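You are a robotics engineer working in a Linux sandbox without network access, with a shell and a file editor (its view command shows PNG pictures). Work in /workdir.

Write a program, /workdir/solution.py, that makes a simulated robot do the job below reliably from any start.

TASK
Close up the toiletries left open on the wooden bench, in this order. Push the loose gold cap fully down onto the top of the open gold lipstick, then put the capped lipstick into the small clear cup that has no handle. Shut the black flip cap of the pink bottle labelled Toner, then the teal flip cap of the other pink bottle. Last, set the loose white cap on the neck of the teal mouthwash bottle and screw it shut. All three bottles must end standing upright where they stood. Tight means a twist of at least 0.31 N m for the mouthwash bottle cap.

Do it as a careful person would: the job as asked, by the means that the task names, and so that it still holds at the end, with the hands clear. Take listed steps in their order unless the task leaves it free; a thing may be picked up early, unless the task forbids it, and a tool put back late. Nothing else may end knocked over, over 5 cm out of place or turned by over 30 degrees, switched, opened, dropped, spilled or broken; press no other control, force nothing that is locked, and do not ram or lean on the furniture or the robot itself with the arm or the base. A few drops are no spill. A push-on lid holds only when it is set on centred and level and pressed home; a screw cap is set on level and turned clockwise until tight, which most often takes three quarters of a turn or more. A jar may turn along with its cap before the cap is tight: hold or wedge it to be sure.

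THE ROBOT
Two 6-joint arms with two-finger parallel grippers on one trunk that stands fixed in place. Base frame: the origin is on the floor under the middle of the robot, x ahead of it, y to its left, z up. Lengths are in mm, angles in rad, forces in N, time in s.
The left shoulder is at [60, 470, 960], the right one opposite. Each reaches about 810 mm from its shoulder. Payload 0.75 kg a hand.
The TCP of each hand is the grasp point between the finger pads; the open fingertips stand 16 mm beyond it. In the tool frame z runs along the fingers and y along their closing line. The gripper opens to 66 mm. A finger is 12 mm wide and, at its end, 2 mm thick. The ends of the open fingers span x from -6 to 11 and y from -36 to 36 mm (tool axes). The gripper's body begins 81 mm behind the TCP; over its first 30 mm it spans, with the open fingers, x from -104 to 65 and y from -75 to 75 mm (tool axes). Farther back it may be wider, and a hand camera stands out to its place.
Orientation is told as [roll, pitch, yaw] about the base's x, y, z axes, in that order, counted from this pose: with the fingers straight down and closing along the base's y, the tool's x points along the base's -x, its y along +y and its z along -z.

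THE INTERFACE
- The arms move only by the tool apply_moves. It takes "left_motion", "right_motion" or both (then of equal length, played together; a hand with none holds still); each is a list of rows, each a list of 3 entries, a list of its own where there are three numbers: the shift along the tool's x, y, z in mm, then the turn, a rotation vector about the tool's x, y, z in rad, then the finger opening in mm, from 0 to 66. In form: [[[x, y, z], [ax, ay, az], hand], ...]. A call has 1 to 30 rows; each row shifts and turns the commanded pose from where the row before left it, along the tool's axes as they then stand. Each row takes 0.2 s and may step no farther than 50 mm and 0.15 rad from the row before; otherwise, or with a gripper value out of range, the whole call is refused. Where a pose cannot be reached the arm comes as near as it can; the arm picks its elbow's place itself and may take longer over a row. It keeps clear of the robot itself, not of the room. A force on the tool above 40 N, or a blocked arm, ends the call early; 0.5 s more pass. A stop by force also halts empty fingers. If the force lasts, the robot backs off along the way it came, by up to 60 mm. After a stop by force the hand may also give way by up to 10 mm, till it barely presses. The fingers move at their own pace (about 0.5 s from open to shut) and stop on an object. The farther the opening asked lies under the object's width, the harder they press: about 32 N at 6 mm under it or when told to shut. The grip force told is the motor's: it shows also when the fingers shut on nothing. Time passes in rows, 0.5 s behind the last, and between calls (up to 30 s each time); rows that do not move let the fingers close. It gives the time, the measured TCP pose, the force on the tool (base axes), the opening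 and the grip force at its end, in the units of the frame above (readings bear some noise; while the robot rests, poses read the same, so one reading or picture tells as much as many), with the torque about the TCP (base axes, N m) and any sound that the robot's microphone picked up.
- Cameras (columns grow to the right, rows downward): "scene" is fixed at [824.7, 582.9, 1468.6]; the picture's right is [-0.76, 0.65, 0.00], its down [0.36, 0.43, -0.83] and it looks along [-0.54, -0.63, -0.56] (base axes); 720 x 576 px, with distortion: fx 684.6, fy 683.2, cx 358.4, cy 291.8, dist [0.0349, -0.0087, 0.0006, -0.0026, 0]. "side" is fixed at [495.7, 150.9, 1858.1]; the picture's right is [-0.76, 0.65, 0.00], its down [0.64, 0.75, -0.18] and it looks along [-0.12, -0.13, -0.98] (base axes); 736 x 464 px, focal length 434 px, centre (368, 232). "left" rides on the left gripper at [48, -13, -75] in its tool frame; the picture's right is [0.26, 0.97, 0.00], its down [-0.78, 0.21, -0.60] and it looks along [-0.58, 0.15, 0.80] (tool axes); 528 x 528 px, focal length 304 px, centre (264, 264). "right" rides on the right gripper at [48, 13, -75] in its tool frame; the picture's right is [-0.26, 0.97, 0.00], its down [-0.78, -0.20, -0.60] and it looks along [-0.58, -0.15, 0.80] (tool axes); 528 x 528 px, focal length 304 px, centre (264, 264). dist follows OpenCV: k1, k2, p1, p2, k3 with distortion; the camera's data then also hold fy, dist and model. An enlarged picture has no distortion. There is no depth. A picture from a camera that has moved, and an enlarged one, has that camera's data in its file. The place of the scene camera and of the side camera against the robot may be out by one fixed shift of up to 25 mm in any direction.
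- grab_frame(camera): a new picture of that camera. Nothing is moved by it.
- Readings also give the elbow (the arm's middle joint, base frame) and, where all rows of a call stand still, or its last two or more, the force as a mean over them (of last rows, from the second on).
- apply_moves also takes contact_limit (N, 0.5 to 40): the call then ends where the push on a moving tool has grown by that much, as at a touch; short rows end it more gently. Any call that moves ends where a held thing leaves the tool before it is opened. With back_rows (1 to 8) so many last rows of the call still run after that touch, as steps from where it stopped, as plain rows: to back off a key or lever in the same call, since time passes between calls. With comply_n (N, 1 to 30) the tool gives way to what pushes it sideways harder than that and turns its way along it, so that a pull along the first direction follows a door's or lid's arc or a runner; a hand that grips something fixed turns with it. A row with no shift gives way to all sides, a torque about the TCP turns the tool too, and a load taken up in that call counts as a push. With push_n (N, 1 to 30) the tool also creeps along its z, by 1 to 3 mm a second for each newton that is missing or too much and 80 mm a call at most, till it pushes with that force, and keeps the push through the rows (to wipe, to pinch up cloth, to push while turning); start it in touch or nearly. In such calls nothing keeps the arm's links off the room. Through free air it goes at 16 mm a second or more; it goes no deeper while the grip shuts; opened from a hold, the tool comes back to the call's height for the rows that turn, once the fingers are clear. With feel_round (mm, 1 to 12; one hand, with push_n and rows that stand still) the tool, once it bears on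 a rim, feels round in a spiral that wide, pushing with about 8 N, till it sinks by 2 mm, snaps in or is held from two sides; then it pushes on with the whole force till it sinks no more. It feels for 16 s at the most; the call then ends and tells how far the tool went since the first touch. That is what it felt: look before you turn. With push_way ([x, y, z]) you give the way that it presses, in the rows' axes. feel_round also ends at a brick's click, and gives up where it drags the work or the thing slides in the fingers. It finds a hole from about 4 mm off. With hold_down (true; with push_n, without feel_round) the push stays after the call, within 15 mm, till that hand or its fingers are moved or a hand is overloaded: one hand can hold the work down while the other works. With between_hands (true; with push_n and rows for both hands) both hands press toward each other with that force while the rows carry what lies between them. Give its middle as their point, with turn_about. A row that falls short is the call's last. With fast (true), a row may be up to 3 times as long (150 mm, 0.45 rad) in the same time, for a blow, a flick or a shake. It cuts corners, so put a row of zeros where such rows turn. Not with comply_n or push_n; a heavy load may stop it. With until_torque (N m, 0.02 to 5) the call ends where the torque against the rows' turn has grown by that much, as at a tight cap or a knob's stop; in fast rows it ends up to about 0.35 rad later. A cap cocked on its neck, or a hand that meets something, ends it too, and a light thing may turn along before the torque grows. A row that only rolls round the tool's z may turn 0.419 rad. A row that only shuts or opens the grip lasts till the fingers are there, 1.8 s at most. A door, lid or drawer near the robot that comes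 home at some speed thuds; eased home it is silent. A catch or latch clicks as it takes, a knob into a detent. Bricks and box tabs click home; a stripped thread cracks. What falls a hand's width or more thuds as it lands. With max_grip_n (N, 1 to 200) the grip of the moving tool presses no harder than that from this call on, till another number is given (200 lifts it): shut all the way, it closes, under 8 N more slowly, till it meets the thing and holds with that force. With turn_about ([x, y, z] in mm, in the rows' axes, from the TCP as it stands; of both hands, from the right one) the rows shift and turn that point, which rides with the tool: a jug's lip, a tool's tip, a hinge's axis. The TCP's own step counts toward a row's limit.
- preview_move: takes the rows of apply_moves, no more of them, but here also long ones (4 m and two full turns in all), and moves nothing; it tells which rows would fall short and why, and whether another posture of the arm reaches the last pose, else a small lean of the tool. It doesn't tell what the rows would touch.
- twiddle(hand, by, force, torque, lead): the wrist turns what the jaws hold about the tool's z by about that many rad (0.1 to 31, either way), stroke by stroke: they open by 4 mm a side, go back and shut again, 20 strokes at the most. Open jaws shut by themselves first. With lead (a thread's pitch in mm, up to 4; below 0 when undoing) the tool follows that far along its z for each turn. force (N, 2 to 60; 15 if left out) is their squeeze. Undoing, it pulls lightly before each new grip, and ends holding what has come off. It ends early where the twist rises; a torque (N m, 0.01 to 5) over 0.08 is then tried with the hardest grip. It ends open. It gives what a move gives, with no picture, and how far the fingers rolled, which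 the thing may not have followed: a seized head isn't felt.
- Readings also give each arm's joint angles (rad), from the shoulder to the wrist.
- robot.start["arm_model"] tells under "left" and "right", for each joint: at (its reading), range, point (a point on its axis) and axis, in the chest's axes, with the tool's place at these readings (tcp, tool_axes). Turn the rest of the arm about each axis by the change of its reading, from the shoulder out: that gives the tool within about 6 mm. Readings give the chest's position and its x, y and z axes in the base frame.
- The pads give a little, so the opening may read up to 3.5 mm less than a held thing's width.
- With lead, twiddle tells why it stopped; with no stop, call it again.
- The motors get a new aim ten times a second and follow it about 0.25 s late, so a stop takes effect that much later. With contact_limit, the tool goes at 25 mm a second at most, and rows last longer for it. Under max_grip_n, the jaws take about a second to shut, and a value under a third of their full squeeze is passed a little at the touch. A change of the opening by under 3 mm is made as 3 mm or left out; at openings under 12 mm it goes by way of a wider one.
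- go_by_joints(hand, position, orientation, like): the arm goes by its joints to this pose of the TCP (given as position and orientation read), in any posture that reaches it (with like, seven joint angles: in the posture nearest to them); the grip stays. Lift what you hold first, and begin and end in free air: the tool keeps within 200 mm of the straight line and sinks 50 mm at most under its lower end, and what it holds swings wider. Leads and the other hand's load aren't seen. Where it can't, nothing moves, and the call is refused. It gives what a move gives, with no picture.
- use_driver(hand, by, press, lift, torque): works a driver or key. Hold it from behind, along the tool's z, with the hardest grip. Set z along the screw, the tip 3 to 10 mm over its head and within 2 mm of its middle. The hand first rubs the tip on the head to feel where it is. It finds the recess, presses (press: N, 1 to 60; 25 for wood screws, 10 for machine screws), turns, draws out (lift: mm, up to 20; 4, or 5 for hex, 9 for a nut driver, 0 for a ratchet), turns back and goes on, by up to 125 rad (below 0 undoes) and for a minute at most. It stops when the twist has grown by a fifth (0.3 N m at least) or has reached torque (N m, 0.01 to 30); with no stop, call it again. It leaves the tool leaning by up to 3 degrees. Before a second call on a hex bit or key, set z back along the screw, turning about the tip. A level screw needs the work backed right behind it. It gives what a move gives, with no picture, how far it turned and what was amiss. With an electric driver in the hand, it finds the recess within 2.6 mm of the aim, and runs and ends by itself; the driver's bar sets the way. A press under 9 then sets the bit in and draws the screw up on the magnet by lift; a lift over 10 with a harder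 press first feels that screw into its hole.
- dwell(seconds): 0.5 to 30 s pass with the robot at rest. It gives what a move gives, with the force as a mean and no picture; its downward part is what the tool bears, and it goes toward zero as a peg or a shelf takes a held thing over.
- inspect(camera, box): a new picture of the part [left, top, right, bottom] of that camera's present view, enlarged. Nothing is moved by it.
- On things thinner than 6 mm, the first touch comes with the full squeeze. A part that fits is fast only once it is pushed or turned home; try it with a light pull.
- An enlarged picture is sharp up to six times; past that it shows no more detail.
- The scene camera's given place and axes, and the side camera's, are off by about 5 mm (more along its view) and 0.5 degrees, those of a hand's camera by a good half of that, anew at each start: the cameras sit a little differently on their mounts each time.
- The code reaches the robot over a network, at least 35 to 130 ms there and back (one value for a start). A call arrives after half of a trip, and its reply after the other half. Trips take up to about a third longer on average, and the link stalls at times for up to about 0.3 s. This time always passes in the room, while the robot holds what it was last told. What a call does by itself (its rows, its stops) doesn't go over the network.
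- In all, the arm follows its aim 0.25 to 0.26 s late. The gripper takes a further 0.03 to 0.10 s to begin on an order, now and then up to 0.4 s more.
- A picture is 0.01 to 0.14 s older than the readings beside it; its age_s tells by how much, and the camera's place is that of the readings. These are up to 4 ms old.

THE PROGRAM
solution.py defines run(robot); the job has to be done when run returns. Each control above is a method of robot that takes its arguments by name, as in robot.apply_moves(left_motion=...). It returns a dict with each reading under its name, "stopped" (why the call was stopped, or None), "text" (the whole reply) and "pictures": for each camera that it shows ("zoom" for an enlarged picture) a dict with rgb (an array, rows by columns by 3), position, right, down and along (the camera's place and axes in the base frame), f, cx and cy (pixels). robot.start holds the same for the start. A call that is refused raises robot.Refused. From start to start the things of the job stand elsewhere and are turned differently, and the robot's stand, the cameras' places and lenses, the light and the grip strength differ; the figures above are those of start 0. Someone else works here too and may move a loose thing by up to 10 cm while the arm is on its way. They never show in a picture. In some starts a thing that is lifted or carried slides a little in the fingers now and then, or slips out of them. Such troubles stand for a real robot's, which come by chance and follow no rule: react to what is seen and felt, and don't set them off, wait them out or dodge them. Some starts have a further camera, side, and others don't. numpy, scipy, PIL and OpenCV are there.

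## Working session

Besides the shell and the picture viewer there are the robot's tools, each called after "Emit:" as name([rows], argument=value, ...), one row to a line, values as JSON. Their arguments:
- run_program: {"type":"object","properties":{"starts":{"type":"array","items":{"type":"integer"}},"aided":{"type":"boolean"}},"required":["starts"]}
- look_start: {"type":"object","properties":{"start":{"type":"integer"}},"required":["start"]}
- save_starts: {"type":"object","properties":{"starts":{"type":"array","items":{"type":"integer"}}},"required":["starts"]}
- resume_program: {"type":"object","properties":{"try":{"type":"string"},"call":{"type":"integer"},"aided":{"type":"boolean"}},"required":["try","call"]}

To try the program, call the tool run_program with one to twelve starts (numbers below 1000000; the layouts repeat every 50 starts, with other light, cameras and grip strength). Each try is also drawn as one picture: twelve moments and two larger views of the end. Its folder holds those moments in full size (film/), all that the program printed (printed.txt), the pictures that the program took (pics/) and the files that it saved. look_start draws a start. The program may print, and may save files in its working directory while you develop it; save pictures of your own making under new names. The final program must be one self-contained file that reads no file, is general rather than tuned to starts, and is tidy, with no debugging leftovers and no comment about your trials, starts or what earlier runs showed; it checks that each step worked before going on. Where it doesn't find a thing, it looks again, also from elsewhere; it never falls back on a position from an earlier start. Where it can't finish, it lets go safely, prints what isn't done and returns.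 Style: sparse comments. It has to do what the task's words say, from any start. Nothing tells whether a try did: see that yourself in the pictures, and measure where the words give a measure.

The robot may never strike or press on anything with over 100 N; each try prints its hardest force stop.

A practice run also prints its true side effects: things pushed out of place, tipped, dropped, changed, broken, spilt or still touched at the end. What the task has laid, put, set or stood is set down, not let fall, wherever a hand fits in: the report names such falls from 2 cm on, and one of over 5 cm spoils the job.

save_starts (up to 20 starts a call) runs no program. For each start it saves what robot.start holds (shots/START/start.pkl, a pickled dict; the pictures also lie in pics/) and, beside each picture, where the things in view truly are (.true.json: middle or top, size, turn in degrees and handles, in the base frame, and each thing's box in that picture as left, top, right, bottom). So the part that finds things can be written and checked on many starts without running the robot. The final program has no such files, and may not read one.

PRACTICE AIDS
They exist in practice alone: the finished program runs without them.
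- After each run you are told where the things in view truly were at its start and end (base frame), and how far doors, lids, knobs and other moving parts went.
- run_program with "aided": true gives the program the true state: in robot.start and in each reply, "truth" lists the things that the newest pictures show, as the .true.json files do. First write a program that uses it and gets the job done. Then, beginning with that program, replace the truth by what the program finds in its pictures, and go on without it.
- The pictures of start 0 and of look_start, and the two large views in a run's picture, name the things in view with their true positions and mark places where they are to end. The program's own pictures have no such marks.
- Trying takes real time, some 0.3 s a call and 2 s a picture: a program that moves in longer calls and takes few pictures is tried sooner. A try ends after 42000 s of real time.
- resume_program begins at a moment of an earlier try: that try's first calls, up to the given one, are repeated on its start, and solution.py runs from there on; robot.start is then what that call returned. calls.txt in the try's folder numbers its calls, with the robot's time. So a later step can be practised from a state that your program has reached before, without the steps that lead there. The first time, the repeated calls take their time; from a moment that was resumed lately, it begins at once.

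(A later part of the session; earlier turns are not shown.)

```bash
cd /workdir/dev; cat parts/b_vision.py
```

```text
# ---------------------------------------------------------------- finding things

LEVEL = np.eye(3)


class Shape:
    """A solid of revolution. Outline, rings and spots are (radius, height); rings show as edges, spots bear a colour."""

    def __init__(self, name, outline, rings, spots, clear_from=np.inf):
        self.name, self.rings, self.spots, self.clear_from = name, rings, spots, clear_from
        self.outline = np.array(outline, float)
        self.radius, self.height = self.outline.max(0)
        self.skin = np.array([flat(a) * np.interp(z, *self.outline.T[::-1]) + UP * z
                              for a in np.arange(0, 360, 18) * DEG for z in np.linspace(0, self.height, 9)])

    def hides(self, points, eye):
        ray = points[:, None] + unit(eye - points)[:, None] * np.geomspace(0.8, 120, 22)[:, None]
        solid = np.interp(ray[..., 2], self.outline[:, 1], self.outline[:, 0], 0, 0) * (ray[..., 2] < self.clear_from)
        return (np.hypot(ray[..., 0], ray[..., 1]) < solid - 0.25).any(1)

    def edges(self, p, R, eye):
        """Points and tangents of the edges that show from the eye when the foot is at p with the axes R."""
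        eye, spacing = (eye - p) @ R, self.radius / 8
        polar, tangents = [np.zeros((0, 3))], [np.zeros((0, 3))]
        for r, z in self.rings:
            a = np.linspace(0, 2 * np.pi, max(int(6 * r / spacing), 12), endpoint=False) + bearing(eye)
            polar.append(np.c_[a * 0 + r, a, a * 0 + z])
            tangents.append(np.c_[-np.sin(a), np.cos(a), a * 0])
        for (r0, z0), (r1, z1) in zip(self.outline, self.outline[1:]):
            slope = (r1 - r0) / max(z1 - z0, 1e-6)
            cosine = (r0 + slope * (eye[2] - z0)) / max(norm(eye[:2]), 1e-6)
            count = int((z1 - z0) * norm(unit(eye - UP * z0)[:2]) / spacing)
            if abs(cosine) < 1 and count:
                z = z0 + (np.arange(count) + 0.5) / count * (z1 - z0)
                for a in bearing(eye) + np.arccos(cosine) * np.array([1, -1]):
                    polar.append(np.c_[r0 + slope * (z - z0), z * 0 + a, z])
                    tangents.append(np.tile(unit(flat(a) * slope + UP), (count, 1)))
        (r, a, z), tangents = np.vstack(polar).T, np.vstack(tangents)
        points = np.c_[r * np.cos(a), r * np.sin(a), z]
        shown = ~self.hides(points, eye)
        return p + points[shown] @ R.T, tangents[shown] @ R.T


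def shown_edges(shape, p, R, view):
    points, tangents = shape.edges(p, R, view.p)
    uv, normals = view.normals(points, tangents)
    keep = view.shows(uv)
    return points[keep], uv[keep], normals[keep]


def edge_scores(shape, p, R, views, shifts, slack):
    """How well the pictures' edges run along the shape's for each shift, from -1 to 1, and how many views tell."""
    total, weight = np.zeros(len(shifts)), 0
    for view in views:
        points, _, normals = shown_edges(shape, p, R, view)
        share = len(points) / max(len(shape.edges(p, R, view.p)[0]), 1)
        if share > 0.25:
            found = sample(view.edge_ways(slack * view.scale(points[0])), view.project(points + shifts[:, None]))
            nx, ny = normals.T
            total += share * (found[..., 0] * (nx * nx - ny * ny) + found[..., 1] * 2 * nx * ny).mean(1)
            weight += share
    return total / max(weight, 1e-6), weight


def fit_pose(shape, p, R, views, spread, reaches=(2.0, 1.4, 1.0, 0.6, 0.4, 0.4)):
    """Refine a pose on the pictures' edges. The spread is the doubt in the middle's place and in the tilt."""
    middle, x = p + R[:, 2] * shape.height / 2, np.zeros(5)
    spread = np.asarray(spread, float)

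    def moved(x):
        axes = R @ rot([x[3], x[4], 0])
        return middle + R @ x[:3] - axes[:, 2] * shape.height / 2, axes

    for reach in reaches:
        information, pull = np.diag(spread ** -2), -x / spread ** 2
        at, axes = moved(x)
        for view in views:
            points, uv, normals = shown_edges(shape, at, axes, view)
            if len(points) < 8:
                continue
            scale, own = view.scale(points[0]), (points - at) @ axes
            span = max(reach * scale, 2.0)
            offsets = np.linspace(-1.5, 1.5, 19) * span
            profile = sample(view.levels(span / 6), uv[:, None] + normals[:, None] * offsets[:, None])
            steps = np.linalg.norm(np.gradient(profile, axis=1), axis=2)
            miss, strength = peaks(steps * np.exp(-0.3 * (offsets / span) ** 2), offsets)
            J = jacobian(lambda v: view.project(moved(v)[0] + own @ moved(v)[1].T), x, [0.01] * 3 + [1e-4] * 2)[1]
            J = np.einsum("ni,nij->nj", normals, J)
            weight = strength ** 2 / (strength ** 2 + 0.03 ** 2) / (1 + (2.5 * miss / span) ** 2) / (0.5 + (0.25 * scale) ** 2)
            information, pull = information + J.T * weight @ J, pull + J.T @ (weight * miss)
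        x = x + np.linalg.solve(information, pull)
    return moved(x)


def colour_scores(shape, feet, views):
    total, count = np.zeros(len(feet)), 1.0
    for view in views:
        facing = unit((view.p - feet) * [1, 1, 0])
        for r, z, colour in shape.spots:
            uv = view.project(feet + r * facing + z * UP)
            shown = view.shows(uv) / len(shape.spots)
            total, count = total + shown * view.likeness(colour, uv), count + shown
    return total / count


def refine(shape, foot, views, reach=6.0):
    """The foot of a standing thing that is within reach of this place, and how well it fits the pictures."""
    steps = np.linspace(-reach, reach, 13)
    shifts = grid(steps, steps, [0])
    foot = foot + shifts[edge_scores(shape, foot, LEVEL, views, shifts, reach / 5)[0].argmax()]
    foot = fit_pose(shape, foot, LEVEL, views, [5, 5, 0.01, 1e-4, 1e-4])[0]
    return foot, agreement(shape, foot, LEVEL, views)


def agreement(shape, p, R, views):
    return edge_scores(shape, p, R, views, np.zeros((1, 3)), 0.6)[0][0]


def search(shape, views, middle, reach):
    """Where the thing stands in a rectangle about the middle, or None."""
    xs, ys = (np.arange(-r, r + 1, 4.0) for r in reach)
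    feet = middle + grid(xs, ys, [0])
    colours = colour_scores(shape, feet, views)
    table = blur(colours.reshape(len(xs), len(ys)), 0.5 + shape.radius / 25)
    tops = np.flatnonzero(table == cv2.dilate(table, np.ones((7, 7))))
    found = []
    for i in tops[np.argsort(-table.ravel()[tops])[:8]]:
        foot, edges = refine(shape, feet[i], views, 6 + shape.radius / 4)
        found.append((edges, colour_scores(shape, foot[None], views)[0], foot))
    search.found = sorted(found, key=lambda f: -f[0] - f[1])
    edges, colour, foot = search.found[0]
    return foot if edges > 0.25 and colour > 0.12 else None


def lid_pose(shape, foot, way, angle):
    """The pose of a flip lid that hinges on the side toward the bearing way."""
    hinge = foot + flat(way) * (shape.outline[-1, 0] + 0.6) + UP * (shape.height + 0.5)
    R = rot_z(way) @ rot_y(angle)
    return hinge - R[:, 0] * (shape.outline[-1, 0] + 0.6), R


def find_lid(shape, foot, views):
    """The bearing of a bottle's hinge and the angle that its lid stands open by."""
    r, _, colour = shape.spots[0]
    lid = Shape("lid", [(r, 0), (r, 5.5)], [(r - 0.3, 0.7), (r - 0.3, 4.8)], [])
    spots = np.array([[0, 0, 2.7], [-12, 0, 2.7], [-6, 11, 2.7], [-6, -11, 2.7]])

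    def score(way, angle, slack):
        p, R = lid_pose(shape, foot, way, angle)
        uv = [(view, view.project(p + spots @ R.T)) for view in views]
        colours = np.concatenate([view.likeness(colour, at)[view.shows(at)] for view, at in uv] + [[0]]).mean()
        return colours + (edge_scores(lid, p, R, views, np.zeros((1, 3)), slack)[0][0] if colours > 0.3 else 0)

    poses = np.vstack([[0, 0], grid(np.arange(0, 360, 12), np.arange(20, 151, 10))]) * DEG
    best = max(poses, key=lambda pose: score(*pose, 2.5))
    return max(best + grid(np.arange(-8, 9, 2), np.arange(-6, 7, 3)) * DEG, key=lambda pose: score(*pose, 1.0))


# Colours as against the wood's: log red over green, log green over blue and log green, then the spread of each.
GOLD = (0.21, 0.6, -0.55, 0.1, 0.25, 0.45)
CORAL = (0.68, 0.08, -0.9, 0.22, 0.15, 0.5)
HAZE = (-0.07, -0.1, -0.22, 0.04, 0.05, 0.14)
PINK = (0.23, -0.12, -0.5, 0.11, 0.1, 0.45)
BLACK = (-0.03, -0.1, -1.3, 0.13, 0.16, 0.45)
TEAL = (-0.78, -0.14, -0.35, 0.25, 0.15, 0.6)
MINT = (-0.27, -0.12, -0.45, 0.1, 0.1, 0.35)
WHITE = (-0.14, -0.21, 0.2, 0.06, 0.08, 0.2)

LIPSTICK_CAP = Shape("lipstick cap", [(10.4, 0), (10.4, 45.2), (9.6, 46)], [(10.3, 0), (10, 45.7)],
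                     [(10, 8, GOLD), (10, 22, GOLD), (10, 36, GOLD), (0, 44, GOLD)])
LIPSTICK = Shape("lipstick", [(10.4, 0), (10.4, 27.5), (7.1, 27.6), (7.1, 48.6), (5.8, 48.7), (5.8, 59.5), (1.7, 67.4)],
                 [(10.4, 0), (10.3, 27.4), (7, 48.5), (5.9, 49), (5.8, 59.5), (1.7, 67.4)],
                 [(10, 25, GOLD), (7, 38, GOLD), (5, 54, CORAL), (3, 60, CORAL)])
CUP = Shape("rinsing cup", [(29.5, 0), (31.4, 10), (36.2, 95)], [(36, 95), (33.3, 95), (27.5, 5)],
            [(0, 10, HAZE), (31, 20, HAZE), (33, 50, HAZE), (35, 80, HAZE), (-20, 70, HAZE)], 0)
TONER = Shape("toner bottle", [(21, 0), (21, 114), (16.4, 122), (16.4, 141.5)], [(20, 0), (16.5, 122), (16.2, 141.5)],
              [(16.4, 132, BLACK), (0, 140, BLACK), (21, 8, PINK), (21, 82, PINK), (21, 100, PINK)])
CLEANSER = Shape("cleanser bottle", [(22, 0), (22, 121), (17.3, 129), (17.3, 148.3)],
                 [(21, 0), (17.3, 129), (17.1, 148.3), (3, 148.5)],
                 [(17.3, 139, TEAL), (8, 148, TEAL), (22, 8, PINK), (22, 90, PINK), (22, 105, PINK)])
MOUTHWASH = Shape("mouthwash bottle", [(30.2, 0), (30.2, 124), (28, 132), (21, 141), (11.7, 149), (11.7, 168)],
                  [(28, 0), (14.5, 153.5), (11.5, 153.5), (11.8, 168)],
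                  [(30, 12, MINT), (30, 34, GOLD), (27, 133, MINT), (20, 141, MINT), (13, 153.5, WHITE)], 124)
SCREW_CAP = Shape("mouthwash bottle cap", [(14.8, 0), (14.7, 15.7)], [(14.8, 0), (14.5, 15.7)],
                  [(0, 16, WHITE), (10, 16, WHITE), (-10, 16, WHITE)])
CAPPED_LIPSTICK = Shape("capped lipstick", [(10.4, 0), (10.4, 72.8), (9.6, 73.6)], [(10.4, 0), (10, 73.3)],
                        [(10, 26, GOLD), (10, 45, GOLD), (10, 64, GOLD), (0, 72, GOLD)])
CAPPED_MOUTHWASH = Shape("capped mouthwash bottle", [(30.2, 0), (30.2, 124), (28, 132), (21, 141), (14.7, 147), (14.7, 173)],
                         [(28, 0), (14.5, 172.8)], MOUTHWASH.spots[:4] + [(0, 173, WHITE)])
```

```bash
cd /workdir/dev; cat parts/c_arm.py
```

```text
# ---------------------------------------------------------------- moving

FAST, STEADY, SLOW = 38.0, 14.0, 5.0


class Arm:
    """One arm, moved in world coordinates with its joints' friction made up for. Paces are in mm a row."""
    SLACK = np.array([0.6, 0.6, 0.6, 1.0, 1.0, 5.0]) * 1e-3
    STIR = np.array([0, 7, 3, 0, 1, 0]) * 1e-3
    STIFFNESS = np.array([43, 265, 227, 10.6, 37, 10.4])

    def __init__(self, cell, side):
        self.cell, self.side, self.calibration = cell, side, cell.calibration
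        self.shoulder = self.calibration.shoulder[side]
        self.grip, self.held, self.load = OPEN, None, 0.0
        self.drag = np.zeros((2, 6))
        self.read(cell.robot.start)
        self.aim, self.anchored = self.q.copy(), False

    def read(self, reply):
        key = self.side + "_"
        self.joint_angles = list(reply[key + "joint angles"])
        near = np.array(self.joint_angles)[[0, 1, 3, 4, 5, 6]] * ([-1, 1, 1, -1, 1, -1] if self.side == "left" else 1)
        R = Rotation.from_euler("xyz", reply[key + "orientation"]).as_matrix() * [-1, 1, -1]
        q = inverse(reply[key + "position"] - self.shoulder, R, near)
        self.q = near if q is None or abs(q - near).max() > 0.05 else q
        self.opening = reply[key + "opening"]
        self.moment = np.array(reply[key + "moment"])

    @property
    def pose(self):
        return self.calibration.body(self.side, self.q)[:2]

    def point(self, on_tool):
        p, R = self.pose
        return p + R @ on_tool

    def slopes(self, on_tool):
        """Where a point of the tool is, and how each joint moves it."""
        def place(q):
            p, R = self.calibration.body(self.side, q)[:2]
            return p + R @ on_tool

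        return jacobian(place, self.q, np.full(6, 1e-4))

    def heading(self, point):
        return bearing(point - self.shoulder)

    def solve(self, point, R, on_tool=PINCH):
        """Joint readings that put a point of the tool there, or None where that is not comfortably in reach."""
        q = self.calibration.joints(self.side, point - R @ on_tool, R, np.zeros(6))
        return q if q is not None and (q > JOINT_LOW).all() and (q < JOINT_HIGH).all() else None

    def shape(self, q, opening=None):
        """The arm and what it holds, as points with radii."""
        p, R, elbow, wrist = self.calibration.body(self.side, q)
        hand = [fingers(self.opening if opening is None else opening), PALM]
        if self.held:
            hand.append(self.held.at + self.held.shape.skin @ self.held.axes.T)
        hand = p + np.vstack(hand) @ R.T
        links = np.vstack([np.linspace(wrist, elbow, 9)[1:], np.linspace(elbow, self.shoulder, 5)[1:]])
        return np.vstack([hand, links]), np.r_[np.zeros(len(hand)), 50, 55, 55, 50, [42] * 8]

    def lag(self, q, way=0):
        """Reading less aim for joints that rise (1), fall (-1) or rest in the middle of their friction band (0)."""
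        reach = norm(forward(q)[3][:2])
        rising, falling = np.array([[-2.2, 5, 0, -3, -1, -3], [1, 0.088 * reach, 12, 3.5, 3, 1.5]]) * 1e-3 + self.drag
        lever = jacobian(lambda q: forward(q)[0], q, np.full(6, 1e-4))[1][2] if self.load else 0
        return (rising + falling) / 2 + way * (rising - falling) / 2 - self.load * lever * 1e-3 / self.STIFFNESS

    def rows(self, aim, pace):
        """Rows that take the commanded pose on to these joint angles."""
        probe = [forward(q)[:2] for q in np.linspace(self.aim, aim, 5)]
        need = max(max(norm(b[0] - a[0]), 300 * norm(rotvec(a[1].T @ b[1]))) for a, b in zip(probe, probe[1:]))
        poses = [forward(q)[:2] for q in np.linspace(self.aim, aim, int(4 * need / pace) + 2)]
        self.aim = aim
        return [[(R.T @ (p_next - p)).tolist(), rotvec(R.T @ R_next).tolist(), self.grip]
                for (p, R), (p_next, R_next) in zip(poses, poses[1:])]

    def still(self, count):
        return [[[0.0] * 3, [0.0] * 3, self.grip]] * count

    def send(self, rows):
        anchored, self.anchored = self.anchored, False
        for i in range(0, len(rows), 30):
            reply = self.cell.take(self.cell.robot.apply_moves(**{self.side + "_motion": rows[i:i + 30]}))
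            if reply["stopped"]:
                self.aim = self.q.copy()
                raise Trouble(f"the {self.side} arm was stopped: {reply['stopped']}")
        self.anchored = anchored

    def follow(self, path, pace=FAST, free=True):
        """Pass through these joint readings, then rest in the middle of the friction bands."""
        rows, passed, way, idle = [], self.q, np.zeros(6), self.aim

        def aim(q, edge):
            return np.where(way == 0, idle, q - self.lag(q, way * edge))

        for q in path:
            moves = abs(q - passed) > self.SLACK
            turns = moves & (np.sign(q - passed) != way)
            way = np.where(moves, np.sign(q - passed), way)
            if turns.any():
                rows += self.rows(aim(passed, 0.8), FAST)
            passed = np.where(moves, q, passed)
            # The controller ignores very small steps, so an idle shoulder is stirred within its friction band.
            rows += self.rows(aim(passed, 1) - self.STIR * (way[1] == 0), pace)
        self.send(rows + self.still(2) + self.rows(aim(passed, 0), FAST))
        if free:
            self.drag += 0.4 * np.clip(self.q - passed, -0.01, 0.01) * np.array([way > 0, way < 0])

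    def relax(self):
        self.send(self.rows(self.q - self.lag(self.q), STEADY) + self.still(1))

    def anchor(self):
        """In free air, set the commanded pose to a known one where the arm is."""
        aim = self.q - self.lag(self.q)
        p, R = forward(aim)[:2]
        self.cell.take(self.cell.robot.go_by_joints(
            hand=self.side, position=(p + self.shoulder).tolist(), like=self.joint_angles,
            orientation=Rotation.from_matrix(R * [-1, 1, -1]).as_euler("xyz").tolist()))
        self.aim, self.anchored = aim, True

        self.grip = float(opening)
        self.send(self.still(2))

    def grasp(self, thing):
        self.set_grip(0)
        if not -5 < self.opening - 2 * thing.shape.radius < 2:
            raise Trouble(f"the {self.side} hand missed the {thing.shape.name}")
        p, R = self.pose
        thing.at, thing.axes = (thing.foot - p) @ R * [1, 0, 1], rot_y(np.arctan2(R[2, 0], R[2, 2]))
        thing.foot, self.held = None, thing

    def release(self, opening):
        self.relax()
        if self.held:
            self.held.foot = self.point(self.held.at) * [1, 1, 0] + UP * self.calibration.bench
            self.held.at, self.held = None, None
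        self.set_grip(opening)

    def roll(self, angle):
        self.send(self.rows(self.aim + np.eye(6)[5] * angle, 42))

    def glide(self, target, R, on_tool=PINCH, pace=STEADY, free=True):
        """Take a point of the tool straight to the target."""
        start, axes, q, path = self.point(on_tool), self.pose[1], self.q, []
        turn = rotvec(axes.T @ R)
        for t in np.linspace(0, 1, int(max(norm(target - start), 200 * norm(turn)) / 12) + 2)[1:]:
            between = axes @ rot(t * turn)
            q = self.calibration.joints(self.side, start + t * (target - start) - between @ on_tool, between, q)
            if q is None:
                raise Trouble(f"the {self.side} arm cannot reach there")
            path.append(q)
        self.follow(path, pace, free)

    def settle(self, target, R, on_tool=PINCH, tolerance=0.8, rise=1.5, tries=10):
        """Bring a point of the tool onto the target; the last bit is left to the waist and the wrist."""
        for _ in range(tries):
            at, J = self.slopes(on_tool)
            miss = target - at
            if abs(miss[2]) > rise or norm(miss) > rise + 1.5 or norm(rotvec(R.T @ self.pose[1])) > 1.2 * DEG:
                self.glide(target, R, on_tool, SLOW if norm(miss) < 30 else STEADY)
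            elif norm(miss[:2]) > tolerance:
                step = np.zeros(6)
                step[[0, 4]] = np.linalg.lstsq(J[:2, [0, 4]], miss[:2], rcond=0.1)[0]
                self.follow([self.q + step])
            else:
                return

    def dip(self, on_tool, depth):
        """Lower the hand by the shoulder alone."""
        J = self.slopes(on_tool)[1]
        self.follow([self.q - np.eye(6)[1] * depth / J[2, 1]], 3, free=False)

    def rise(self, height):
        """Go up, and toward the shoulder where the arm is too stretched for that."""
        at, R = self.point(PINCH), self.pose[1]
        for inward in np.linspace(0, 1.5 * height, 13):
            target = at + UP * height - flat(self.heading(at)) * inward
            if self.calibration.joints(self.side, target - R @ PINCH, R, self.q) is not None:
                return self.glide(target - flat(self.heading(at)) * min(inward, 3), R, free=False)

    def press(self, on_tool, spot, forces, sound):
        """Push straight down on the spot harder and harder; tells whether the sound was heard."""
        self.cell.heard.clear()
        bias = np.zeros(6)
        for force in forces:
            at, J = self.slopes(on_tool)
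            if sound in self.cell.heard or norm((spot - at)[:2]) > 7 or at[2] < spot[2] - 5:
                break
            bias[[0, 4]] += 0.8 * np.linalg.lstsq(J[:2, [0, 4]], (spot - at)[:2], rcond=0.1)[0]
            lead = -force * J[2] * 1e-3 / self.STIFFNESS
            aim = self.q + lead + bias - self.lag(self.q, np.clip(lead * 300, -1, 1))
            self.send(self.rows(aim, SLOW) + self.still(1))
        self.relax()
        return sound in self.cell.heard

    def route(self, goal, margin):
        """A path of joint readings to the goal that keeps clear of everything and mostly above it, or None."""
        ends = self.q, goal
        least = [min(margin, self.cell.clearance(self, q) - 1) for q in ends]
        safe = self.calibration.bench + TALLEST + 20 + (self.held.shape.height if self.held else 0)

        def along(corners, step):
            return [q for a, b in zip(corners, corners[1:]) for q in np.linspace(a, b, int(abs(b - a).max() / step) + 2)]

        def cost(corners):
            tips = np.array([forward(q)[0] for q in along(corners, 0.25)]) + self.shoulder
            low = np.clip(safe - (tips[1:, 2] + tips[:-1, 2]) / 2, 0, 60) / 60
            return (np.linalg.norm(np.diff(corners, axis=0) * [3, 3, 2, 1, 1, 0.5], axis=1).sum()
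                    + low @ np.linalg.norm(np.diff(tips[:, :2], axis=0), axis=1) / 50)

        def free(corners):
            path = along(corners, 0.04)
            for q in path[2::5] + path:
                need = min([margin] + [gap + 60 * abs(q - end).max() for gap, end in zip(least, ends)])
                if (q < JOINT_LOW - 0.2).any() or (q > JOINT_HIGH + 0.06).any() or self.cell.clearance(self, q) < need:
                    return False
            return True

        lifts = [np.array([0, -a, b, 0, -c, 0]) for a, b, c in grid([0.08, 0.18, 0.32, 0.5], [0, 0.15], [0, 0.25])]
        plans = [[]] + [[end + lift] for lift in lifts for end in (*ends, (self.q + goal) / 2)]
        plans += [[self.q + a, goal + b] for a in lifts[::2] for b in lifts[::2]]
        plans += [[self.q + a, np.r_[(self.q + a)[:3], (goal + a)[3:]], goal + a] for a in lifts]
        plans += [[self.q + a, np.r_[(goal + a)[:3], (self.q + a)[3:]], goal + a] for a in lifts]
        return next((plan[1:] for plan in sorted(([self.q] + plan + [goal] for plan in plans), key=cost) if free(plan)), None)

    def travel(self, target, R, on_tool=PINCH):
        goal = self.solve(target, R, on_tool)
        if goal is None:
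            raise Trouble(f"the {self.side} arm cannot reach there")
        if not self.anchored:
            self.anchor()
        path = self.route(goal, 28) or self.route(goal, 14)
        if path is None:
            raise Trouble(f"the {self.side} arm has no clear way")
        self.calibration.play[self.side] = np.zeros(9)
        last = ([self.q] + path)[-2]
        ease = goal + (last - goal) * min(0.5, 0.03 / max(abs(last - goal).max(), 1e-6))
        self.follow(path[:-1] + [ease, goal], 26 if self.held else FAST)

    def view(self, picture):
        p, R = told_pose(picture)
        R = R @ CAMERA_AXES[self.side].T
        q = inverse(p - R @ CAMERA_AT[self.side] - self.shoulder, R, self.q)
        if q is not None and abs(q - self.q).max() < 0.05:
            self.q = q
        view = View(picture, *self.calibration.camera_pose(self.side, self.q))
        p, R = self.pose
        for finger in np.split(fingers(self.opening), 2):
            view.hide(p + finger @ R.T)
        return view

    def look(self):
        """A picture from the hand, its pose checked against the wood grain."""
        picture = self.cell.robot.grab_frame(camera=self.side)["pictures"][self.side]
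        self.view(picture)
        self.calibration.sight(self.side, self.q, picture)
        return self.view(picture)

    def zoom(self, view, points):
        """An enlarged picture of that part of the view which holds the points."""
        uv = view.project(points)
        half = np.clip(np.ptp(uv, axis=0).max() * 0.6 + 6, 44, view.size.min() / 2)
        middle = np.clip((uv.min(0) + uv.max(0)) / 2, half, view.size - half)
        box = [int(v) for v in np.r_[middle - half, middle + half]]
        return self.view(self.cell.robot.inspect(camera=self.side, box=box)["pictures"]["zoom"])
```

```bash
cd /workdir/dev; cat parts/d_cell.py
```

```text
# ---------------------------------------------------------------- the bench and what is on it

TALLEST = 190.0
# x, y (mirrored for the right hand), height, turn, lean, roll
SURVEY = np.array([(300, 300, 255, 0, 0, 0), (330, 130, 255, 0, 0.05, -0.6), (430, 250, 245, 1.3, 0.3, 1.2),
                   (310, 20, 255, 0, 0.35, 0.3), (470, 60, 260, 0, 0.55, -1.9), (480, 230, 255, 0, 0.2, -2.3),
                   (420, 330, 250, -1.0, 0.45, 0.2)])


class Thing:
    """Stands on the bench at its foot, or is held with its foot and axes (at, axes) in the tool's frame."""

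    def __init__(self, shape):
        self.shape, self.foot, self.lid, self.at, self.axes = shape, None, None, None, None
        self.base = None

    @property
    def lean(self):
        return angle_between(self.axes[:, 2], -UP)

    def above(self, height):
        if self.foot is None:
            raise Trouble(f"the {self.shape.name} was not found")
        return self.foot + UP * height

    def posts(self):
        """Upright cylinders (x, y, radius, top) that enclose it."""
        outline = self.shape.outline
        posts = [[*self.foot[:2], max(a[0], b[0]), self.foot[2] + b[1]] for a, b in zip(outline, outline[1:])]
        if self.lid is not None:
            p, R = lid_pose(self.shape, self.foot, *self.lid)
            for x, y in ((-19, 0), (-12, 12), (-12, -12), (0, 15), (0, -15), (0, 0)):
                at = p + R @ [x, y, 3]
                posts.append([at[0], at[1], 6, at[2] + 3])
        return posts


class Cell:
    def __init__(self, robot):
        self.robot, self.calibration, self.heard = robot, Calibration(robot.start), []
        self.left, self.right = self.arms = [Arm(self, side) for side in SIDES]
        self.things = [Thing(shape) for shape in (LIPSTICK_CAP, LIPSTICK, CUP, TONER, CLEANSER, MOUTHWASH, SCREW_CAP)]
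        self.views, self.surveys, self.blanket, self.nearest = [], 0, TALLEST, np.inf

    def take(self, reply):
        for arm in self.arms:
            arm.read(reply)
        if reply.get("heard"):
            self.heard += re.findall("[a-z]+", str(reply["heard"]))
        return reply

    def posts(self, skip=()):
        standing = [thing for thing in self.things if thing.foot is not None and thing not in skip]
        return np.array([post for thing in standing for post in thing.posts()] + [[0, 0, 0, 0]])

    def clearance(self, arm, q, opening=None, skip=(), other_q=None):
        """The least gap between an arm and everything else; the bench itself may be approached."""
        points, radii = arm.shape(q, opening)
        over = points[:, 2] - radii - self.calibration.bench
        gap = np.maximum(over + (-self.blanket if self.blanket else 20), 240 - points[:, 0] - radii).min()
        low = over < TALLEST + 50
        if low.any():
            posts = self.posts(skip)
            out, over = cdist(points[low, :2], posts[:, :2]) - posts[:, 2], points[low, 2:] - posts[:, 3]
            gaps = np.hypot(np.maximum(out, 0), np.maximum(over, 0)) + np.minimum(np.maximum(out, over), 0)
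            gap = min(gap, (gaps.min(1) - radii[low]).min())
        other = self.arms[arm is self.left]
        other_q = other.q if other_q is None else other_q
        if norm(self.calibration.body(other.side, other_q)[0] - points[0]) < 450:
            theirs, their_radii = other.shape(other_q)
            gap = min(gap, (cdist(points[::-3], theirs[::-3]) - radii[::-3, None] - their_radii[::-3]).min() - 5)
        return gap

    def merit(self, arm, points, R, on_tool=PINCH, opening=None, skip=(), other_q=None):
        """How good an attitude is for visiting these points: room counts, a stretched arm counts against it."""
        qs = [arm.solve(point, R, on_tool) for point in points]
        if any(q is None for q in qs):
            return -np.inf
        room = min(self.clearance(arm, q, opening, skip, other_q) for q in qs)
        return min(room, 18) - 25 * max(0, 0.85 - min(q[2] for q in qs)) if room > 4 else -np.inf

    def attitudes(self, arm, visits, leans=np.arange(0, 0.9, 0.06), on_tool=PINCH):
        """One attitude for each visit (points, opening, things to disregard), all with the same lean."""
        best, chosen = -np.inf, None
        for lean in leans:
            if 18 - 15 * lean < best:
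                break
            picks = []
            for points, opening, skip in visits:
                pick = -np.inf, None
                for turn in sorted(np.arange(-2.4, 2.41, 0.2), key=abs):
                    cost, R = (1 + 15 * lean) * abs(turn), attitude(arm.heading(points[0]) + turn, lean)
                    if 18 - cost > pick[0]:
                        pick = max(pick, (self.merit(arm, points, R, on_tool, opening, skip) - cost, R), key=lambda p: p[0])
                picks.append(pick)
            merit = min(pick[0] for pick in picks) - 15 * lean
            if merit > best:
                best, chosen = merit, [pick[1] for pick in picks]
        if chosen is None:
            raise Trouble(f"the {arm.side} hand has no room to work")
        return chosen

    def park(self, arm):
        place = arm.shoulder * [1, 1, 0] + [250, 0, self.calibration.bench + 290]
        if norm(arm.point(PINCH) - place) > 30:
            arm.travel(place, attitude(0, 0.25))

    def survey(self):
        """Look over the bench with all cameras, calibrate on its grain and find the things."""
        calibration, shots = self.calibration, []
        self.blanket, self.surveys = TALLEST, self.surveys + 1
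        for arm in self.arms:
            self.park(arm)
        scene = self.robot.grab_frame(camera="scene")["pictures"]["scene"]
        if calibration.map is None:
            h, w = scene["rgb"].shape[:2]
            boxes = [[i * w // 3, j * h // 3, (i + 1) * w // 3, (j + 1) * h // 3] for i in range(3) for j in range(3)]
            calibration.map = BenchMap([self.robot.inspect(camera="scene", box=box)["pictures"]["zoom"] for box in boxes],
                                       calibration.bench)
        for arm in self.arms:
            s, pictures = np.sign(arm.shoulder[1]), []
            for x, y, z, turn, lean, roll in SURVEY + (self.surveys - 1) % 3 * np.array([-12, 25, 0, 0, 0.03, 0.15]):
                point = np.array([x, s * y, calibration.bench + z - 11 + (arm.held.shape.height if arm.held else 0)])
                R = attitude(arm.heading(point) + s * turn, lean, s * roll)
                if arm.solve(point, R) is not None:
                    arm.travel(point, R)
                    pictures.append(self.robot.grab_frame(camera=arm.side)["pictures"][arm.side])
                    shots.append((arm, arm.view(pictures[-1]), arm.q))
            if calibration.count(arm.side) == 0:
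                calibration.mount[arm.side] = fit_mount(arm.side, pictures, arm.opening)
            self.park(arm)
        for arm, view, q in shots:
            calibration.sight(arm.side, q, view.picture)
        if min(calibration.count(side) for side in SIDES) < 4:
            raise Trouble("the hand cameras could not be matched to the bench")
        for arm, view, q in shots:
            view.p, view.R = calibration.camera_pose(arm.side, q, play=np.zeros(9))
        self.views = [view for _, view, _ in shots] + [View(scene, *calibration.scene_pose())]
        for thing in self.things:
            if thing.at is None and thing.base is None:
                thing.foot = search(thing.shape, self.views, np.array([480, 30, calibration.bench]), (220, 500))
                if thing.foot is not None and thing.shape in (TONER, CLEANSER):
                    thing.lid = find_lid(thing.shape, thing.foot, self.views)
        self.nearest = min([self.nearest] + [thing.foot[0] for thing in self.things if thing.foot is not None])
        self.blanket = 0

    def locate(self, arm, thing):
        """Measure a standing thing from close by, and with it what the hand holds."""
        shape, view = thing.shape, arm.look()
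        points = thing.above(0) + shape.skin[shape.skin[:, 2] > shape.height - 100]
        if arm.held:
            p, R = arm.pose
            load = p + (arm.held.at + arm.held.shape.skin @ arm.held.axes.T) @ R.T
            points = np.vstack([points, load])
            view.hide(load)
        close = arm.zoom(view, points)
        if arm.held:
            self.check_hold(arm, close)
        foot, fit = refine(shape, thing.foot, [close])
        if fit < 0.22 or colour_scores(shape, foot[None], [view])[0] < 0.1:
            raise Trouble(f"the {shape.name} is not where it was")
        thing.foot = foot
        return view

    def check_hold(self, arm, view):
        """Measure how the held thing sits in the fingers, and hide it from the view."""
        thing, (p, R) = arm.held, arm.pose
        bare = View(view.picture, view.p, view.R)
        shifts = grid(np.arange(-4, 4.1, 1), [0], np.arange(-6, 6.1, 1.5)) @ R.T
        poses = []
        for tilt in np.arange(-0.36, 0.37, 0.06):
            at, axes = p + R @ (PINCH + rot_y(tilt) @ (thing.at - PINCH)), R @ rot_y(tilt) @ thing.axes
            scores = edge_scores(thing.shape, at, axes, [bare], shifts, 0.8)[0] - 0.1 * abs(tilt)
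            poses.append((scores.max(), at + shifts[scores.argmax()], axes))
        at, axes = fit_pose(thing.shape, *max(poses, key=lambda pose: pose[0])[1:], [bare], [2, 2, 2, 0.02, 0.05])
        if agreement(thing.shape, at, axes, [bare]) < 0.3:
            raise Trouble(f"the {thing.shape.name} does not sit well in the fingers")
        thing.at, thing.axes = (at - p) @ R, R.T @ axes
        view.hide(at + thing.shape.skin @ axes.T, margin=3)
```

```bash
cd /workdir/dev; cat parts/e_job.py; cat tr.py
```

```text
# ---------------------------------------------------------------- the job

FINGERTIP = np.array([5.0, 0.0, 15.5])
ROLL_AXIS = np.array([0.0, 0.0, 11.0])
BODY_GRIP = np.array([3.0, 0.0, 6.0])
SLEEVE_TOP, SLEEVE_FOOT, CUP_FLOOR, NECK_SEAT, WAIST = 48.6, 27.6, 5.0, 158.5, 90.0
# Offsets (outward, sideways) to try when a cap lands on the rim.
PECKS = [(0, 0), (0, 0), (0.7, 0), (-0.7, 0), (0, 0.6), (0, -0.6), (1.3, 0), (-1.3, 0), (0.7, 0.6), (-0.7, -0.6),
         (0.7, -0.6), (-0.7, 0.6), (2, 0), (-2, 0)]
# The fingertip's way over a flip lid: from the hinge toward the front, and above the hinge.
SWIPE = [(-28, 27), (-2, 27), (5, 26), (12, 24), (18, 20), (22, 15), (24, 11)]
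TWIST = 0.4


class Job:
    def __init__(self, robot):
        self.cell = Cell(robot)
        self.gold_cap, self.lipstick, self.cup, self.toner, self.cleanser, self.mouthwash, self.white_cap = self.cell.things
        self.home, self.tight = None, False

    def pick(self, arm, thing, height, R):
        """Take a standing thing between the fingertips, this far above its foot."""
        arm.set_grip(2 * thing.shape.radius + 22)
        arm.travel(thing.above(thing.shape.height + 60), R)
        self.cell.locate(arm, thing)
        arm.settle(thing.above(thing.shape.height + 14), R, tolerance=3)
        self.cell.locate(arm, thing)
        arm.glide(thing.above(height + 3), R, pace=SLOW)
        arm.settle(thing.above(height), R, rise=1.2)
        arm.grasp(thing)
        arm.rise(25)

    def fit_on(self, arm, base, R, mouth):
        """Lower the held cap over the mouth of a standing thing, and try again where it lands on the rim."""
        cap, top = arm.held, base.shape.height
        arm.travel(base.above(top + 40), R, cap.at)
        self.cell.locate(arm, base)
        for out, aside in PECKS:
            R = turn_onto(R @ cap.axes[:, 2], UP) @ R
            arm.settle(base.above(top + (8 if mouth < top else 20)), R, cap.at)
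            self.cell.locate(arm, base)
            swing = arm.slopes(cap.at)[1][:, 1]
            start = base.above(mouth) + 3 * swing / swing[2] + rot_z(arm.heading(base.foot)) @ [out, aside, 0]
            arm.glide(start + 2 * UP, R, cap.at, SLOW)
            arm.settle(start, R, cap.at, tolerance=0.35, rise=1.8)
            arm.dip(cap.at, (arm.point(cap.at) - base.above(mouth - 9))[2])
            if arm.point(cap.at)[2] < base.above(mouth - 4)[2]:
                return R
            arm.rise(10)
        raise Trouble(f"the {cap.shape.name} would not go on")

    def cap_lipstick(self):
        cell, arm, cap, stick = self.cell, self.cell.left, self.gold_cap, self.lipstick
        visits = [([stick.above(h) for h in (64, 144)], 26, (stick,)), ([self.cup.above(h) for h in (75, 175)], 26, (self.cup,))]
        if arm.held:
            R = cell.attitudes(arm, visits[:1], [arm.held.lean])[0]
        else:
            R, _, pick = cell.attitudes(arm, visits + [([cap.above(h) for h in (36, 106)], 43, (cap,))])
            self.pick(arm, cap, 36, pick)
        R = self.fit_on(arm, stick, R, SLEEVE_TOP)
        seat = arm.point(cap.at) * [1, 1, 0] + stick.above(SLEEVE_FOOT) * UP
        arm.glide(seat + UP, R, cap.at, SLOW, free=False)
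        snapped = arm.press(cap.at, seat, np.arange(3, 17, 2.5), "snap")
        if not snapped:
            arm.release(45)
            arm.rise(25)
            stick.shape = CAPPED_LIPSTICK
            cell.things.remove(cap)
            snapped = self.push_down(arm, stick, R, stick.above(CAPPED_LIPSTICK.height) - stick.foot, "snap")
            arm.rise(25)
            if not snapped:
                raise Trouble("the lipstick cap did not snap on")
            return
        cell.things.remove(cap)
        stick.shape, stick.foot = CAPPED_LIPSTICK, None
        stick.at, stick.axes, arm.held = cap.at - cap.axes[:, 2] * SLEEVE_FOOT, cap.axes, stick
        arm.rise(25)

    def push_down(self, arm, thing, R, offset, sound):
        """Press with the closed fingers on a spot of a standing thing until the sound tells that it is home."""
        arm.set_grip(0)
        arm.settle(thing.foot + offset + 4 * UP, R, FINGERTIP)
        arm.dip(FINGERTIP, 4)
        return arm.press(FINGERTIP, thing.foot + offset, np.arange(3, 28, 2), sound)

    def place_in_cup(self, arm, R):
        """The lowest place for the held thing's foot at which the fingers clear the cup's wall."""
        load, inside = arm.held, self.cup.shape.outline - [3, 0]
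        points = (np.vstack([fingers(27), load.at + load.shape.skin @ load.axes.T]) - load.at) @ R.T
        shifts = grid(np.arange(-18, 19, 1.0), [0], [0]) @ rot_z(bearing(-R[:, 0])).T
        for height in np.arange(CUP_FLOOR, CUP_FLOOR + 45, 2):
            low = points[points[:, 2] + height < inside[-1, 1] + 3]
            gaps = (np.interp(low[:, 2] + height, inside[:, 1], inside[:, 0])
                    - np.linalg.norm(low[:, :2] + shifts[:, None, :2], axis=2)).min(1)
            if gaps.max() > 1.5:
                return shifts[gaps.argmax()] + UP * height
        raise Trouble("the fingers do not fit into the cup")

    def stow_lipstick(self):
        cell, arm, stick, cup = self.cell, self.cell.left, self.lipstick, self.cup
        visit = [cup.above(h) for h in (75, 175)], 26, (cup,)
        if not arm.held:
            self.pick(arm, stick, 63, cell.attitudes(arm, [([stick.above(h) for h in (63, 134)], 43, (stick,)), visit])[0])
        R = cell.attitudes(arm, [visit], [stick.lean])[0]
        arm.travel(cup.above(CUP.height + 22), R, stick.at)
        cell.locate(arm, cup)
        place = self.place_in_cup(arm, R)
        arm.settle(cup.above(CUP.height - 30) + place * [1, 1, 0], R, stick.at)
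        cell.locate(arm, cup)
        arm.glide(cup.foot + place + 4 * UP, R, stick.at, SLOW)
        arm.glide(cup.foot + place, R, stick.at, SLOW, free=False)
        arm.release(27)
        cell.things.remove(stick)
        arm.rise(60)
        view = arm.look()
        inside = cup.foot + grid(np.arange(-20, 21, 4), np.arange(-20, 21, 4), [12, 25])
        if np.sort(view.likeness(GOLD, view.project(inside)))[-10] < 0.3:
            raise Trouble("the lipstick does not show in the cup")

    def shut_lid(self, bottle):
        cell = self.cell
        if bottle.foot is None:
            raise Trouble(f"the {bottle.shape.name} was not found")
        way = bottle.lid[0]

        def over(forward, height):
            return flat(way) * (bottle.shape.outline[-1, 0] + 0.6 - forward) + UP * (bottle.shape.height + 0.5 + height)

        stops = [bottle.foot + over(*stop) for stop in ((17, 45), (-28, 45), SWIPE[0], SWIPE[-1])]
        stand_off = FINGERTIP + [0, 0, 45]
        arm, other = sorted(cell.arms, key=lambda arm: norm(bottle.foot - arm.shoulder))
        cell.park(other)
        R = cell.attitudes(arm, [(stops, 0, (bottle,))], np.arange(0.12, 1.3, 0.06), FINGERTIP)[0]
        arm.set_grip(0)
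        arm.travel(stops[0], R, stand_off)
        cell.locate(arm, bottle)
        arm.glide(bottle.foot + over(-28, 45), R, FINGERTIP)
        for stop in SWIPE:
            arm.glide(bottle.foot + over(*stop), R, FINGERTIP, SLOW)
        bottle.lid = None
        for forward in (24, 29):
            clicked = self.push_down(arm, bottle, R, over(forward, 6.6), "click")
            arm.rise(10)
            arm.glide(bottle.foot + over(17, 25), R, stand_off)
            view = cell.locate(arm, bottle)
            if clicked and find_lid(bottle.shape, bottle.foot, [view])[1] < 25 * DEG:
                return
        raise Trouble(f"the lid of the {bottle.shape.name} did not click shut")

    def cap_mouthwash(self):
        cell, arm, cap, bottle = self.cell, self.cell.right, self.white_cap, self.mouthwash
        cell.park(cell.left)
        visit = [bottle.above(h) for h in (168, 220)], 45, (bottle,)
        if arm.held:
            R = cell.attitudes(arm, [visit], [cap.lean])[0]
        else:
            R, pick = cell.attitudes(arm, [visit, ([cap.above(h) for h in (10, 76)], 52, (cap,))])
            self.pick(arm, cap, 10, pick)
        R = self.fit_on(arm, bottle, R, MOUTHWASH.height)
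        self.home = bottle.foot
        arm.press(cap.at, arm.point(cap.at) * [1, 1, 0] + bottle.above(NECK_SEAT) * UP, (2, 4), "")
        arm.release(45)
        cap.base, cap.foot = bottle, cap.above(NECK_SEAT)
        arm.rise(30)
        cell.locate(arm, cap)
        bottle.foot = cap.foot - UP * NECK_SEAT

    def plan_hold(self):
        """Which hand holds the mouthwash bottle and how, and where the other can turn its cap from straight above."""
        cell, bottle, plans = self.cell, self.mouthwash, []
        own = bottle, self.white_cap
        posts = cell.posts(own)
        spots = bottle.foot + grid(np.arange(-260, 61, 20), np.arange(-200, 361, 20), [0])
        spots = spots[spots[:, 0] >= min(cell.nearest, bottle.foot[0])]
        for holder, turner in (cell.arms, cell.arms[::-1]):
            def hold(foot, turn):
                return attitude(holder.heading(foot) + turn, 1.35)

            def room(foot, turn, back=0):
                return cell.merit(holder, [foot + UP * WAIST], hold(foot, turn), BODY_GRIP + [0, 0, back], OPEN, own)

            turns = {turn: min(room(foot, turn, back) for foot in (bottle.foot, self.home) for back in (0, 70)) - 8 * abs(turn)
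                     for turn in np.arange(-1.2, 1.21, 0.1)}
            turn = max(turns, key=turns.get)
            for spot in sorted(spots, key=lambda spot: norm(spot - bottle.foot)) if turns[turn] > -np.inf else []:
                way = np.vstack([np.linspace(end, spot, 9) for end in (bottle.foot, self.home)])
                top = [spot + UP * h for h in (162, 195)]
                if ((norm(spot - bottle.foot) == 0 or (cdist(way[:, :2], posts[:, :2]) - posts[:, 2]).min() > 42)
                        and cell.merit(turner, top, attitude(turner.heading(spot), 0), ROLL_AXIS, 45, own) > 12
                        and min(room(foot, turn) for foot in way) > 6):
                    plans.append((turns[turn] - norm(spot - bottle.foot) / 25, holder, turner, turn, spot))
                    break
        if not plans:
            raise Trouble("there is no room to hold the mouthwash bottle")
        return max(plans, key=lambda plan: plan[0])[1:]

    def carry(self, arm, spot):
        """Take the held bottle to another place, just clear of the bench."""
        at, (p, R) = arm.held.at, arm.pose
        start = arm.point(at)
        if norm((spot - start)[:2]) < 6:
            return
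        arm.load = 3.0
        for _ in range(4):
            arm.glide(start + 10 * UP, R, at, SLOW, free=False)
            arm.load += 0.3 * (start[2] + 10 - arm.point(at)[2])
        R = rot_z(arm.heading(spot) - arm.heading(start)) @ R
        arm.glide(spot + 10 * UP, R, at, 9)
        arm.settle(spot + 7 * UP, R, at, tolerance=1.5, rise=3)
        arm.glide(spot, R, at, 3, free=False)
        arm.load = 0.0
        arm.relax()

    def tighten(self, arm, cap):
        """Turn the cap clockwise, stroke by stroke, until it resists."""
        R = attitude(arm.heading(cap.foot), 0, -2.5)
        arm.set_grip(45)
        arm.travel(cap.above(36), R, ROLL_AXIS)
        self.cell.locate(arm, cap)
        arm.glide(cap.above(9), R, ROLL_AXIS, SLOW)
        twists = []
        for stroke in range(4):
            arm.settle(cap.above(6 - min(stroke, 1) * 2), R, ROLL_AXIS, tolerance=0.5)
            arm.set_grip(0)
            while arm.q[5] < 2.5:
                if abs(arm.opening - 29) > 2.5:
                    raise Trouble("the mouthwash cap does not sit well in the fingers")
                excess = twists[-1] - np.median(twists[:10]) if twists else 0
                if excess > TWIST:
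                    arm.release(45)
                    return
                arm.roll(0.14 if excess < 0.1 else 0.05)
                twists.append(arm.moment[2])
            arm.release(45)
            arm.roll(-5)
        raise Trouble("the mouthwash cap does not get tight")

    def screw_mouthwash(self):
        cell, bottle, cap = self.cell, self.mouthwash, self.white_cap
        for arm in cell.arms:
            cell.park(arm)
        holder, turner, turn, spot = self.plan_hold()
        R = attitude(holder.heading(bottle.foot) + turn, 1.35)
        holder.set_grip(OPEN)
        holder.travel(bottle.above(WAIST), R, BODY_GRIP + [0, 0, 70])
        foot = bottle.foot
        cell.locate(holder, bottle)
        bottle.foot = foot
        holder.settle(bottle.above(WAIST), R, BODY_GRIP + [0, 0, 35], rise=3)
        holder.glide(bottle.above(WAIST), R, BODY_GRIP, SLOW)
        holder.grasp(bottle)
        if not self.tight:
            self.carry(holder, spot)
            cap.foot = holder.point(bottle.at) + UP * NECK_SEAT
            self.tighten(turner, cap)
            self.tight = True
            turner.rise(30)
            cell.park(turner)
        self.carry(holder, self.home)
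        holder.release(OPEN)
        holder.glide(holder.point(BODY_GRIP), holder.pose[1], BODY_GRIP + [0, 0, 70], SLOW)
        cell.locate(holder, bottle)
        if norm(bottle.foot - self.home) > 12:
            raise Trouble("the mouthwash bottle is not back in its place")

    def recover(self):
        for arm in self.cell.arms:
            arm.relax()
            arm.rise(40)
        self.cell.survey()

    def run(self):
        steps = [("look over the bench", self.cell.survey),
                 ("cap the lipstick", self.cap_lipstick),
                 ("put the lipstick into the cup", self.stow_lipstick),
                 ("shut the toner", lambda: self.shut_lid(self.toner)),
                 ("shut the other pink bottle", lambda: self.shut_lid(self.cleanser)),
                 ("set the cap on the mouthwash", self.cap_mouthwash),
                 ("screw the mouthwash shut", self.screw_mouthwash)]
        for name, step in steps:
            for attempt in range(1):
                try:
                    step()
                    break
                except (Trouble, self.cell.robot.Refused) as trouble:
                    print(f"{name}: {trouble}")
                    self.recover()
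            else:
                print(f"Not done: {name}")
        for arm in self.cell.arms:
            self.cell.park(arm)


def run(robot):
    Job(robot).run()
"""dev wrapper: runs the job with a trace in log.txt"""
import sol, traceback, functools, os
from sol import *
np.set_printoptions(precision=1,suppress=True,linewidth=250)
S=type('S',(),dict(rb=None,f=None,depth=0,last={},job=None))
def log(*a):
    if S.f: print(f'[{S.rb.n} {S.rb.t:.0f}]',*a,file=S.f,flush=True)
NAMES={'capped lipstick':'lipstick'}
def truth(shape):
    t=S.rb.truth.get(NAMES.get(shape.name,shape.name))
    return None if t is None else t
def tfoot(shape):
    t=truth(shape)
    return np.full(3,np.nan) if t is None else np.r_[t['centre'][:2],t['foot_top_z'][0]]
def changes():
    out=[]
    for n,t in S.rb.truth.items():
        now=np.r_[t['centre'],t.get('tilt',0),t.get('now',0)]
        if n in S.last and abs(now-S.last[n]).max()<1.5: continue
        if n in S.last: out.append(f"{n.replace('bottle','b').replace('mouthwash','mw')} {now[:3].astype(int)}"+(f" t{t['tilt']}" if t.get('tilt') else '')+(f" a{t['now']}" if 'now' in t else ''))
        S.last[n]=now
    return ' T: '+'; '.join(out) if out else ''
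def wrap(cls,name,fmt,quiet=False):
    if not hasattr(cls,name): return
    f=getattr(cls,name)
    @functools.wraps(f)
    def g(self,*a,**k):
        d=S.depth; S.depth+=quiet
        try: r=f(self,*a,**k)
        except Trouble as e:
            S.depth=d; log(name,'TROUBLE',e,changes()); raise
        S.depth=d
        if d==0: log(name,fmt(self,r,*a,**k),changes())
        return r
    setattr(cls,name,g)
def rel(arm,v,P): return rot_z(arm.heading(P)).T@v
def f_move(arm,r,target,R,on_tool=PINCH,*a,**k): return f"{arm.side[0]} to {target-[0,0,arm.calibration.bench]} miss {rel(arm,arm.point(on_tool)-target,target)} ang {norm(rotvec(R.T@arm.pose[1]))/DEG:.1f}"
def draw(v,shape,p,R,col):
    pts=shape.edges(p,R,v.p)[0]
    for u in v.project(pts)[::2]: cv2.circle(v.img,(int(u[0]*16),int(u[1]*16)),14,col,-1,cv2.LINE_AA,4)
def f_locate(cell,r,arm,thing,*a,**k):
    s=f"{thing.shape.name} {thing.foot[:2]} moved {(thing.foot-S.before)[:2]} err {(thing.foot-tfoot(thing.shape))} fit {S.fit:.2f} seen {cell.calibration.play[arm.side].any()}"
    if arm.held: h=arm.held; s+=f" | held at {h.at} lean {np.arctan2(h.axes[0,2],-h.axes[2,2])/DEG:.1f} side {h.axes[1,2]/DEG:.1f} err {arm.point(h.at)-tfoot(h.shape)}"
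    return s
def install():
    if hasattr(sol,'traced'): return
    sol.traced=True
    wrap(Arm,'travel',f_move,True); wrap(Arm,'glide',f_move,True); wrap(Arm,'settle',f_move,True)
    wrap(Arm,'dip',lambda arm,r,on,depth:f"{depth:.1f} at {arm.point(on)-[0,0,arm.calibration.bench]}",True)
    wrap(Arm,'rise',lambda arm,r,h:f"{h} op {arm.opening}",True)
    wrap(Arm,'grasp',lambda arm,r,t,*a:f"{t.shape.name} op {arm.opening} at {t.at} lean {t.lean:.2f}",True)
    wrap(Arm,'release',lambda arm,r,o:f"op {arm.opening}",True)
    wrap(Arm,'roll',lambda arm,r,a:f"q5 {arm.q[5]:.2f} Mz {arm.moment[2]} other {arm.cell.arms[arm is arm.cell.left].moment[2]} op {arm.opening} {arm.point(ROLL_AXIS)}",True)
    press=Arm.press
    def p(arm,on,spot,forces,*a,**k):
        def gen():
            for F in forces:
                log('   press',F,rel(arm,arm.point(on)-spot,spot),'F',S.force[arm.side],'op',arm.opening,arm.cell.heard,changes()); yield F
        return press(arm,on,spot,gen(),*a,**k)
    Arm.press=p
    wrap(Arm,'press',lambda arm,r,on,spot,*a,**k:f"-> {r} {rel(arm,arm.point(on)-spot,spot)}",True)
    take=Cell.take
    def t(cell,reply):
        S.force={s:np.array(reply[s+'_contact_force']) for s in SIDES}
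        if reply.get('heard'): log('HEARD',reply['heard'])
        if reply.get('stopped'): log('STOPPED',reply['stopped'])
        return take(cell,reply)
    Cell.take=t
    refine=sol.refine
    def rf(shape,foot,views,*a,**k):
        r=refine(shape,foot,views,*a,**k); S.fit=r[1]; S.found=r[0]; S.close=views[0]; return r
    sol.refine=rf
    locate=Cell.locate
    def lo(cell,arm,thing,*a,**k):
        S.before=thing.foot; S.close=None
        try: return locate(cell,arm,thing,*a,**k)
        finally:
            v=S.close
            if v is not None and S.f:
                v.img=v.rgb.copy(); draw(v,thing.shape,S.found,LEVEL,(0,255,0))
                if arm.held: draw(v,arm.held.shape,arm.point(arm.held.at),arm.pose[1]@arm.held.axes,(255,0,255))
                cv2.imwrite(f'L{S.rb.n:03d}.jpg',v.img[...,::-1])
    Cell.locate=lo
    wrap(Cell,'locate',f_locate,True)
    wrap(Cell,'survey',lambda c,r,*a:f"bench {c.calibration.bench:.1f} n {len(c.calibration.sightings)} "+'; '.join(f"{t.shape.name} {None if t.foot is None else (t.foot-tfoot(t.shape))[:2]} {'' if t.lid is None else np.array(t.lid)/DEG}" for t in c.things),True)
    for n in ('cap_lipstick','stow_lipstick','shut_lid','cap_mouthwash','screw_mouthwash','recover','carry','tighten','plan_hold'):
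        wrap(Job,n,lambda j,r,*a,**k:'DONE ==========' if r is None else str(r[2:]))
def main(rb):
    S.rb=rb; S.f=open('log.txt','w') if rb.robot else sys.stdout; S.last={}; S.depth=0; install()
    try: sol.run(rb)
    except Exception: log(traceback.format_exc()); traceback.print_exc()
    log('END',changes())
import sys
```

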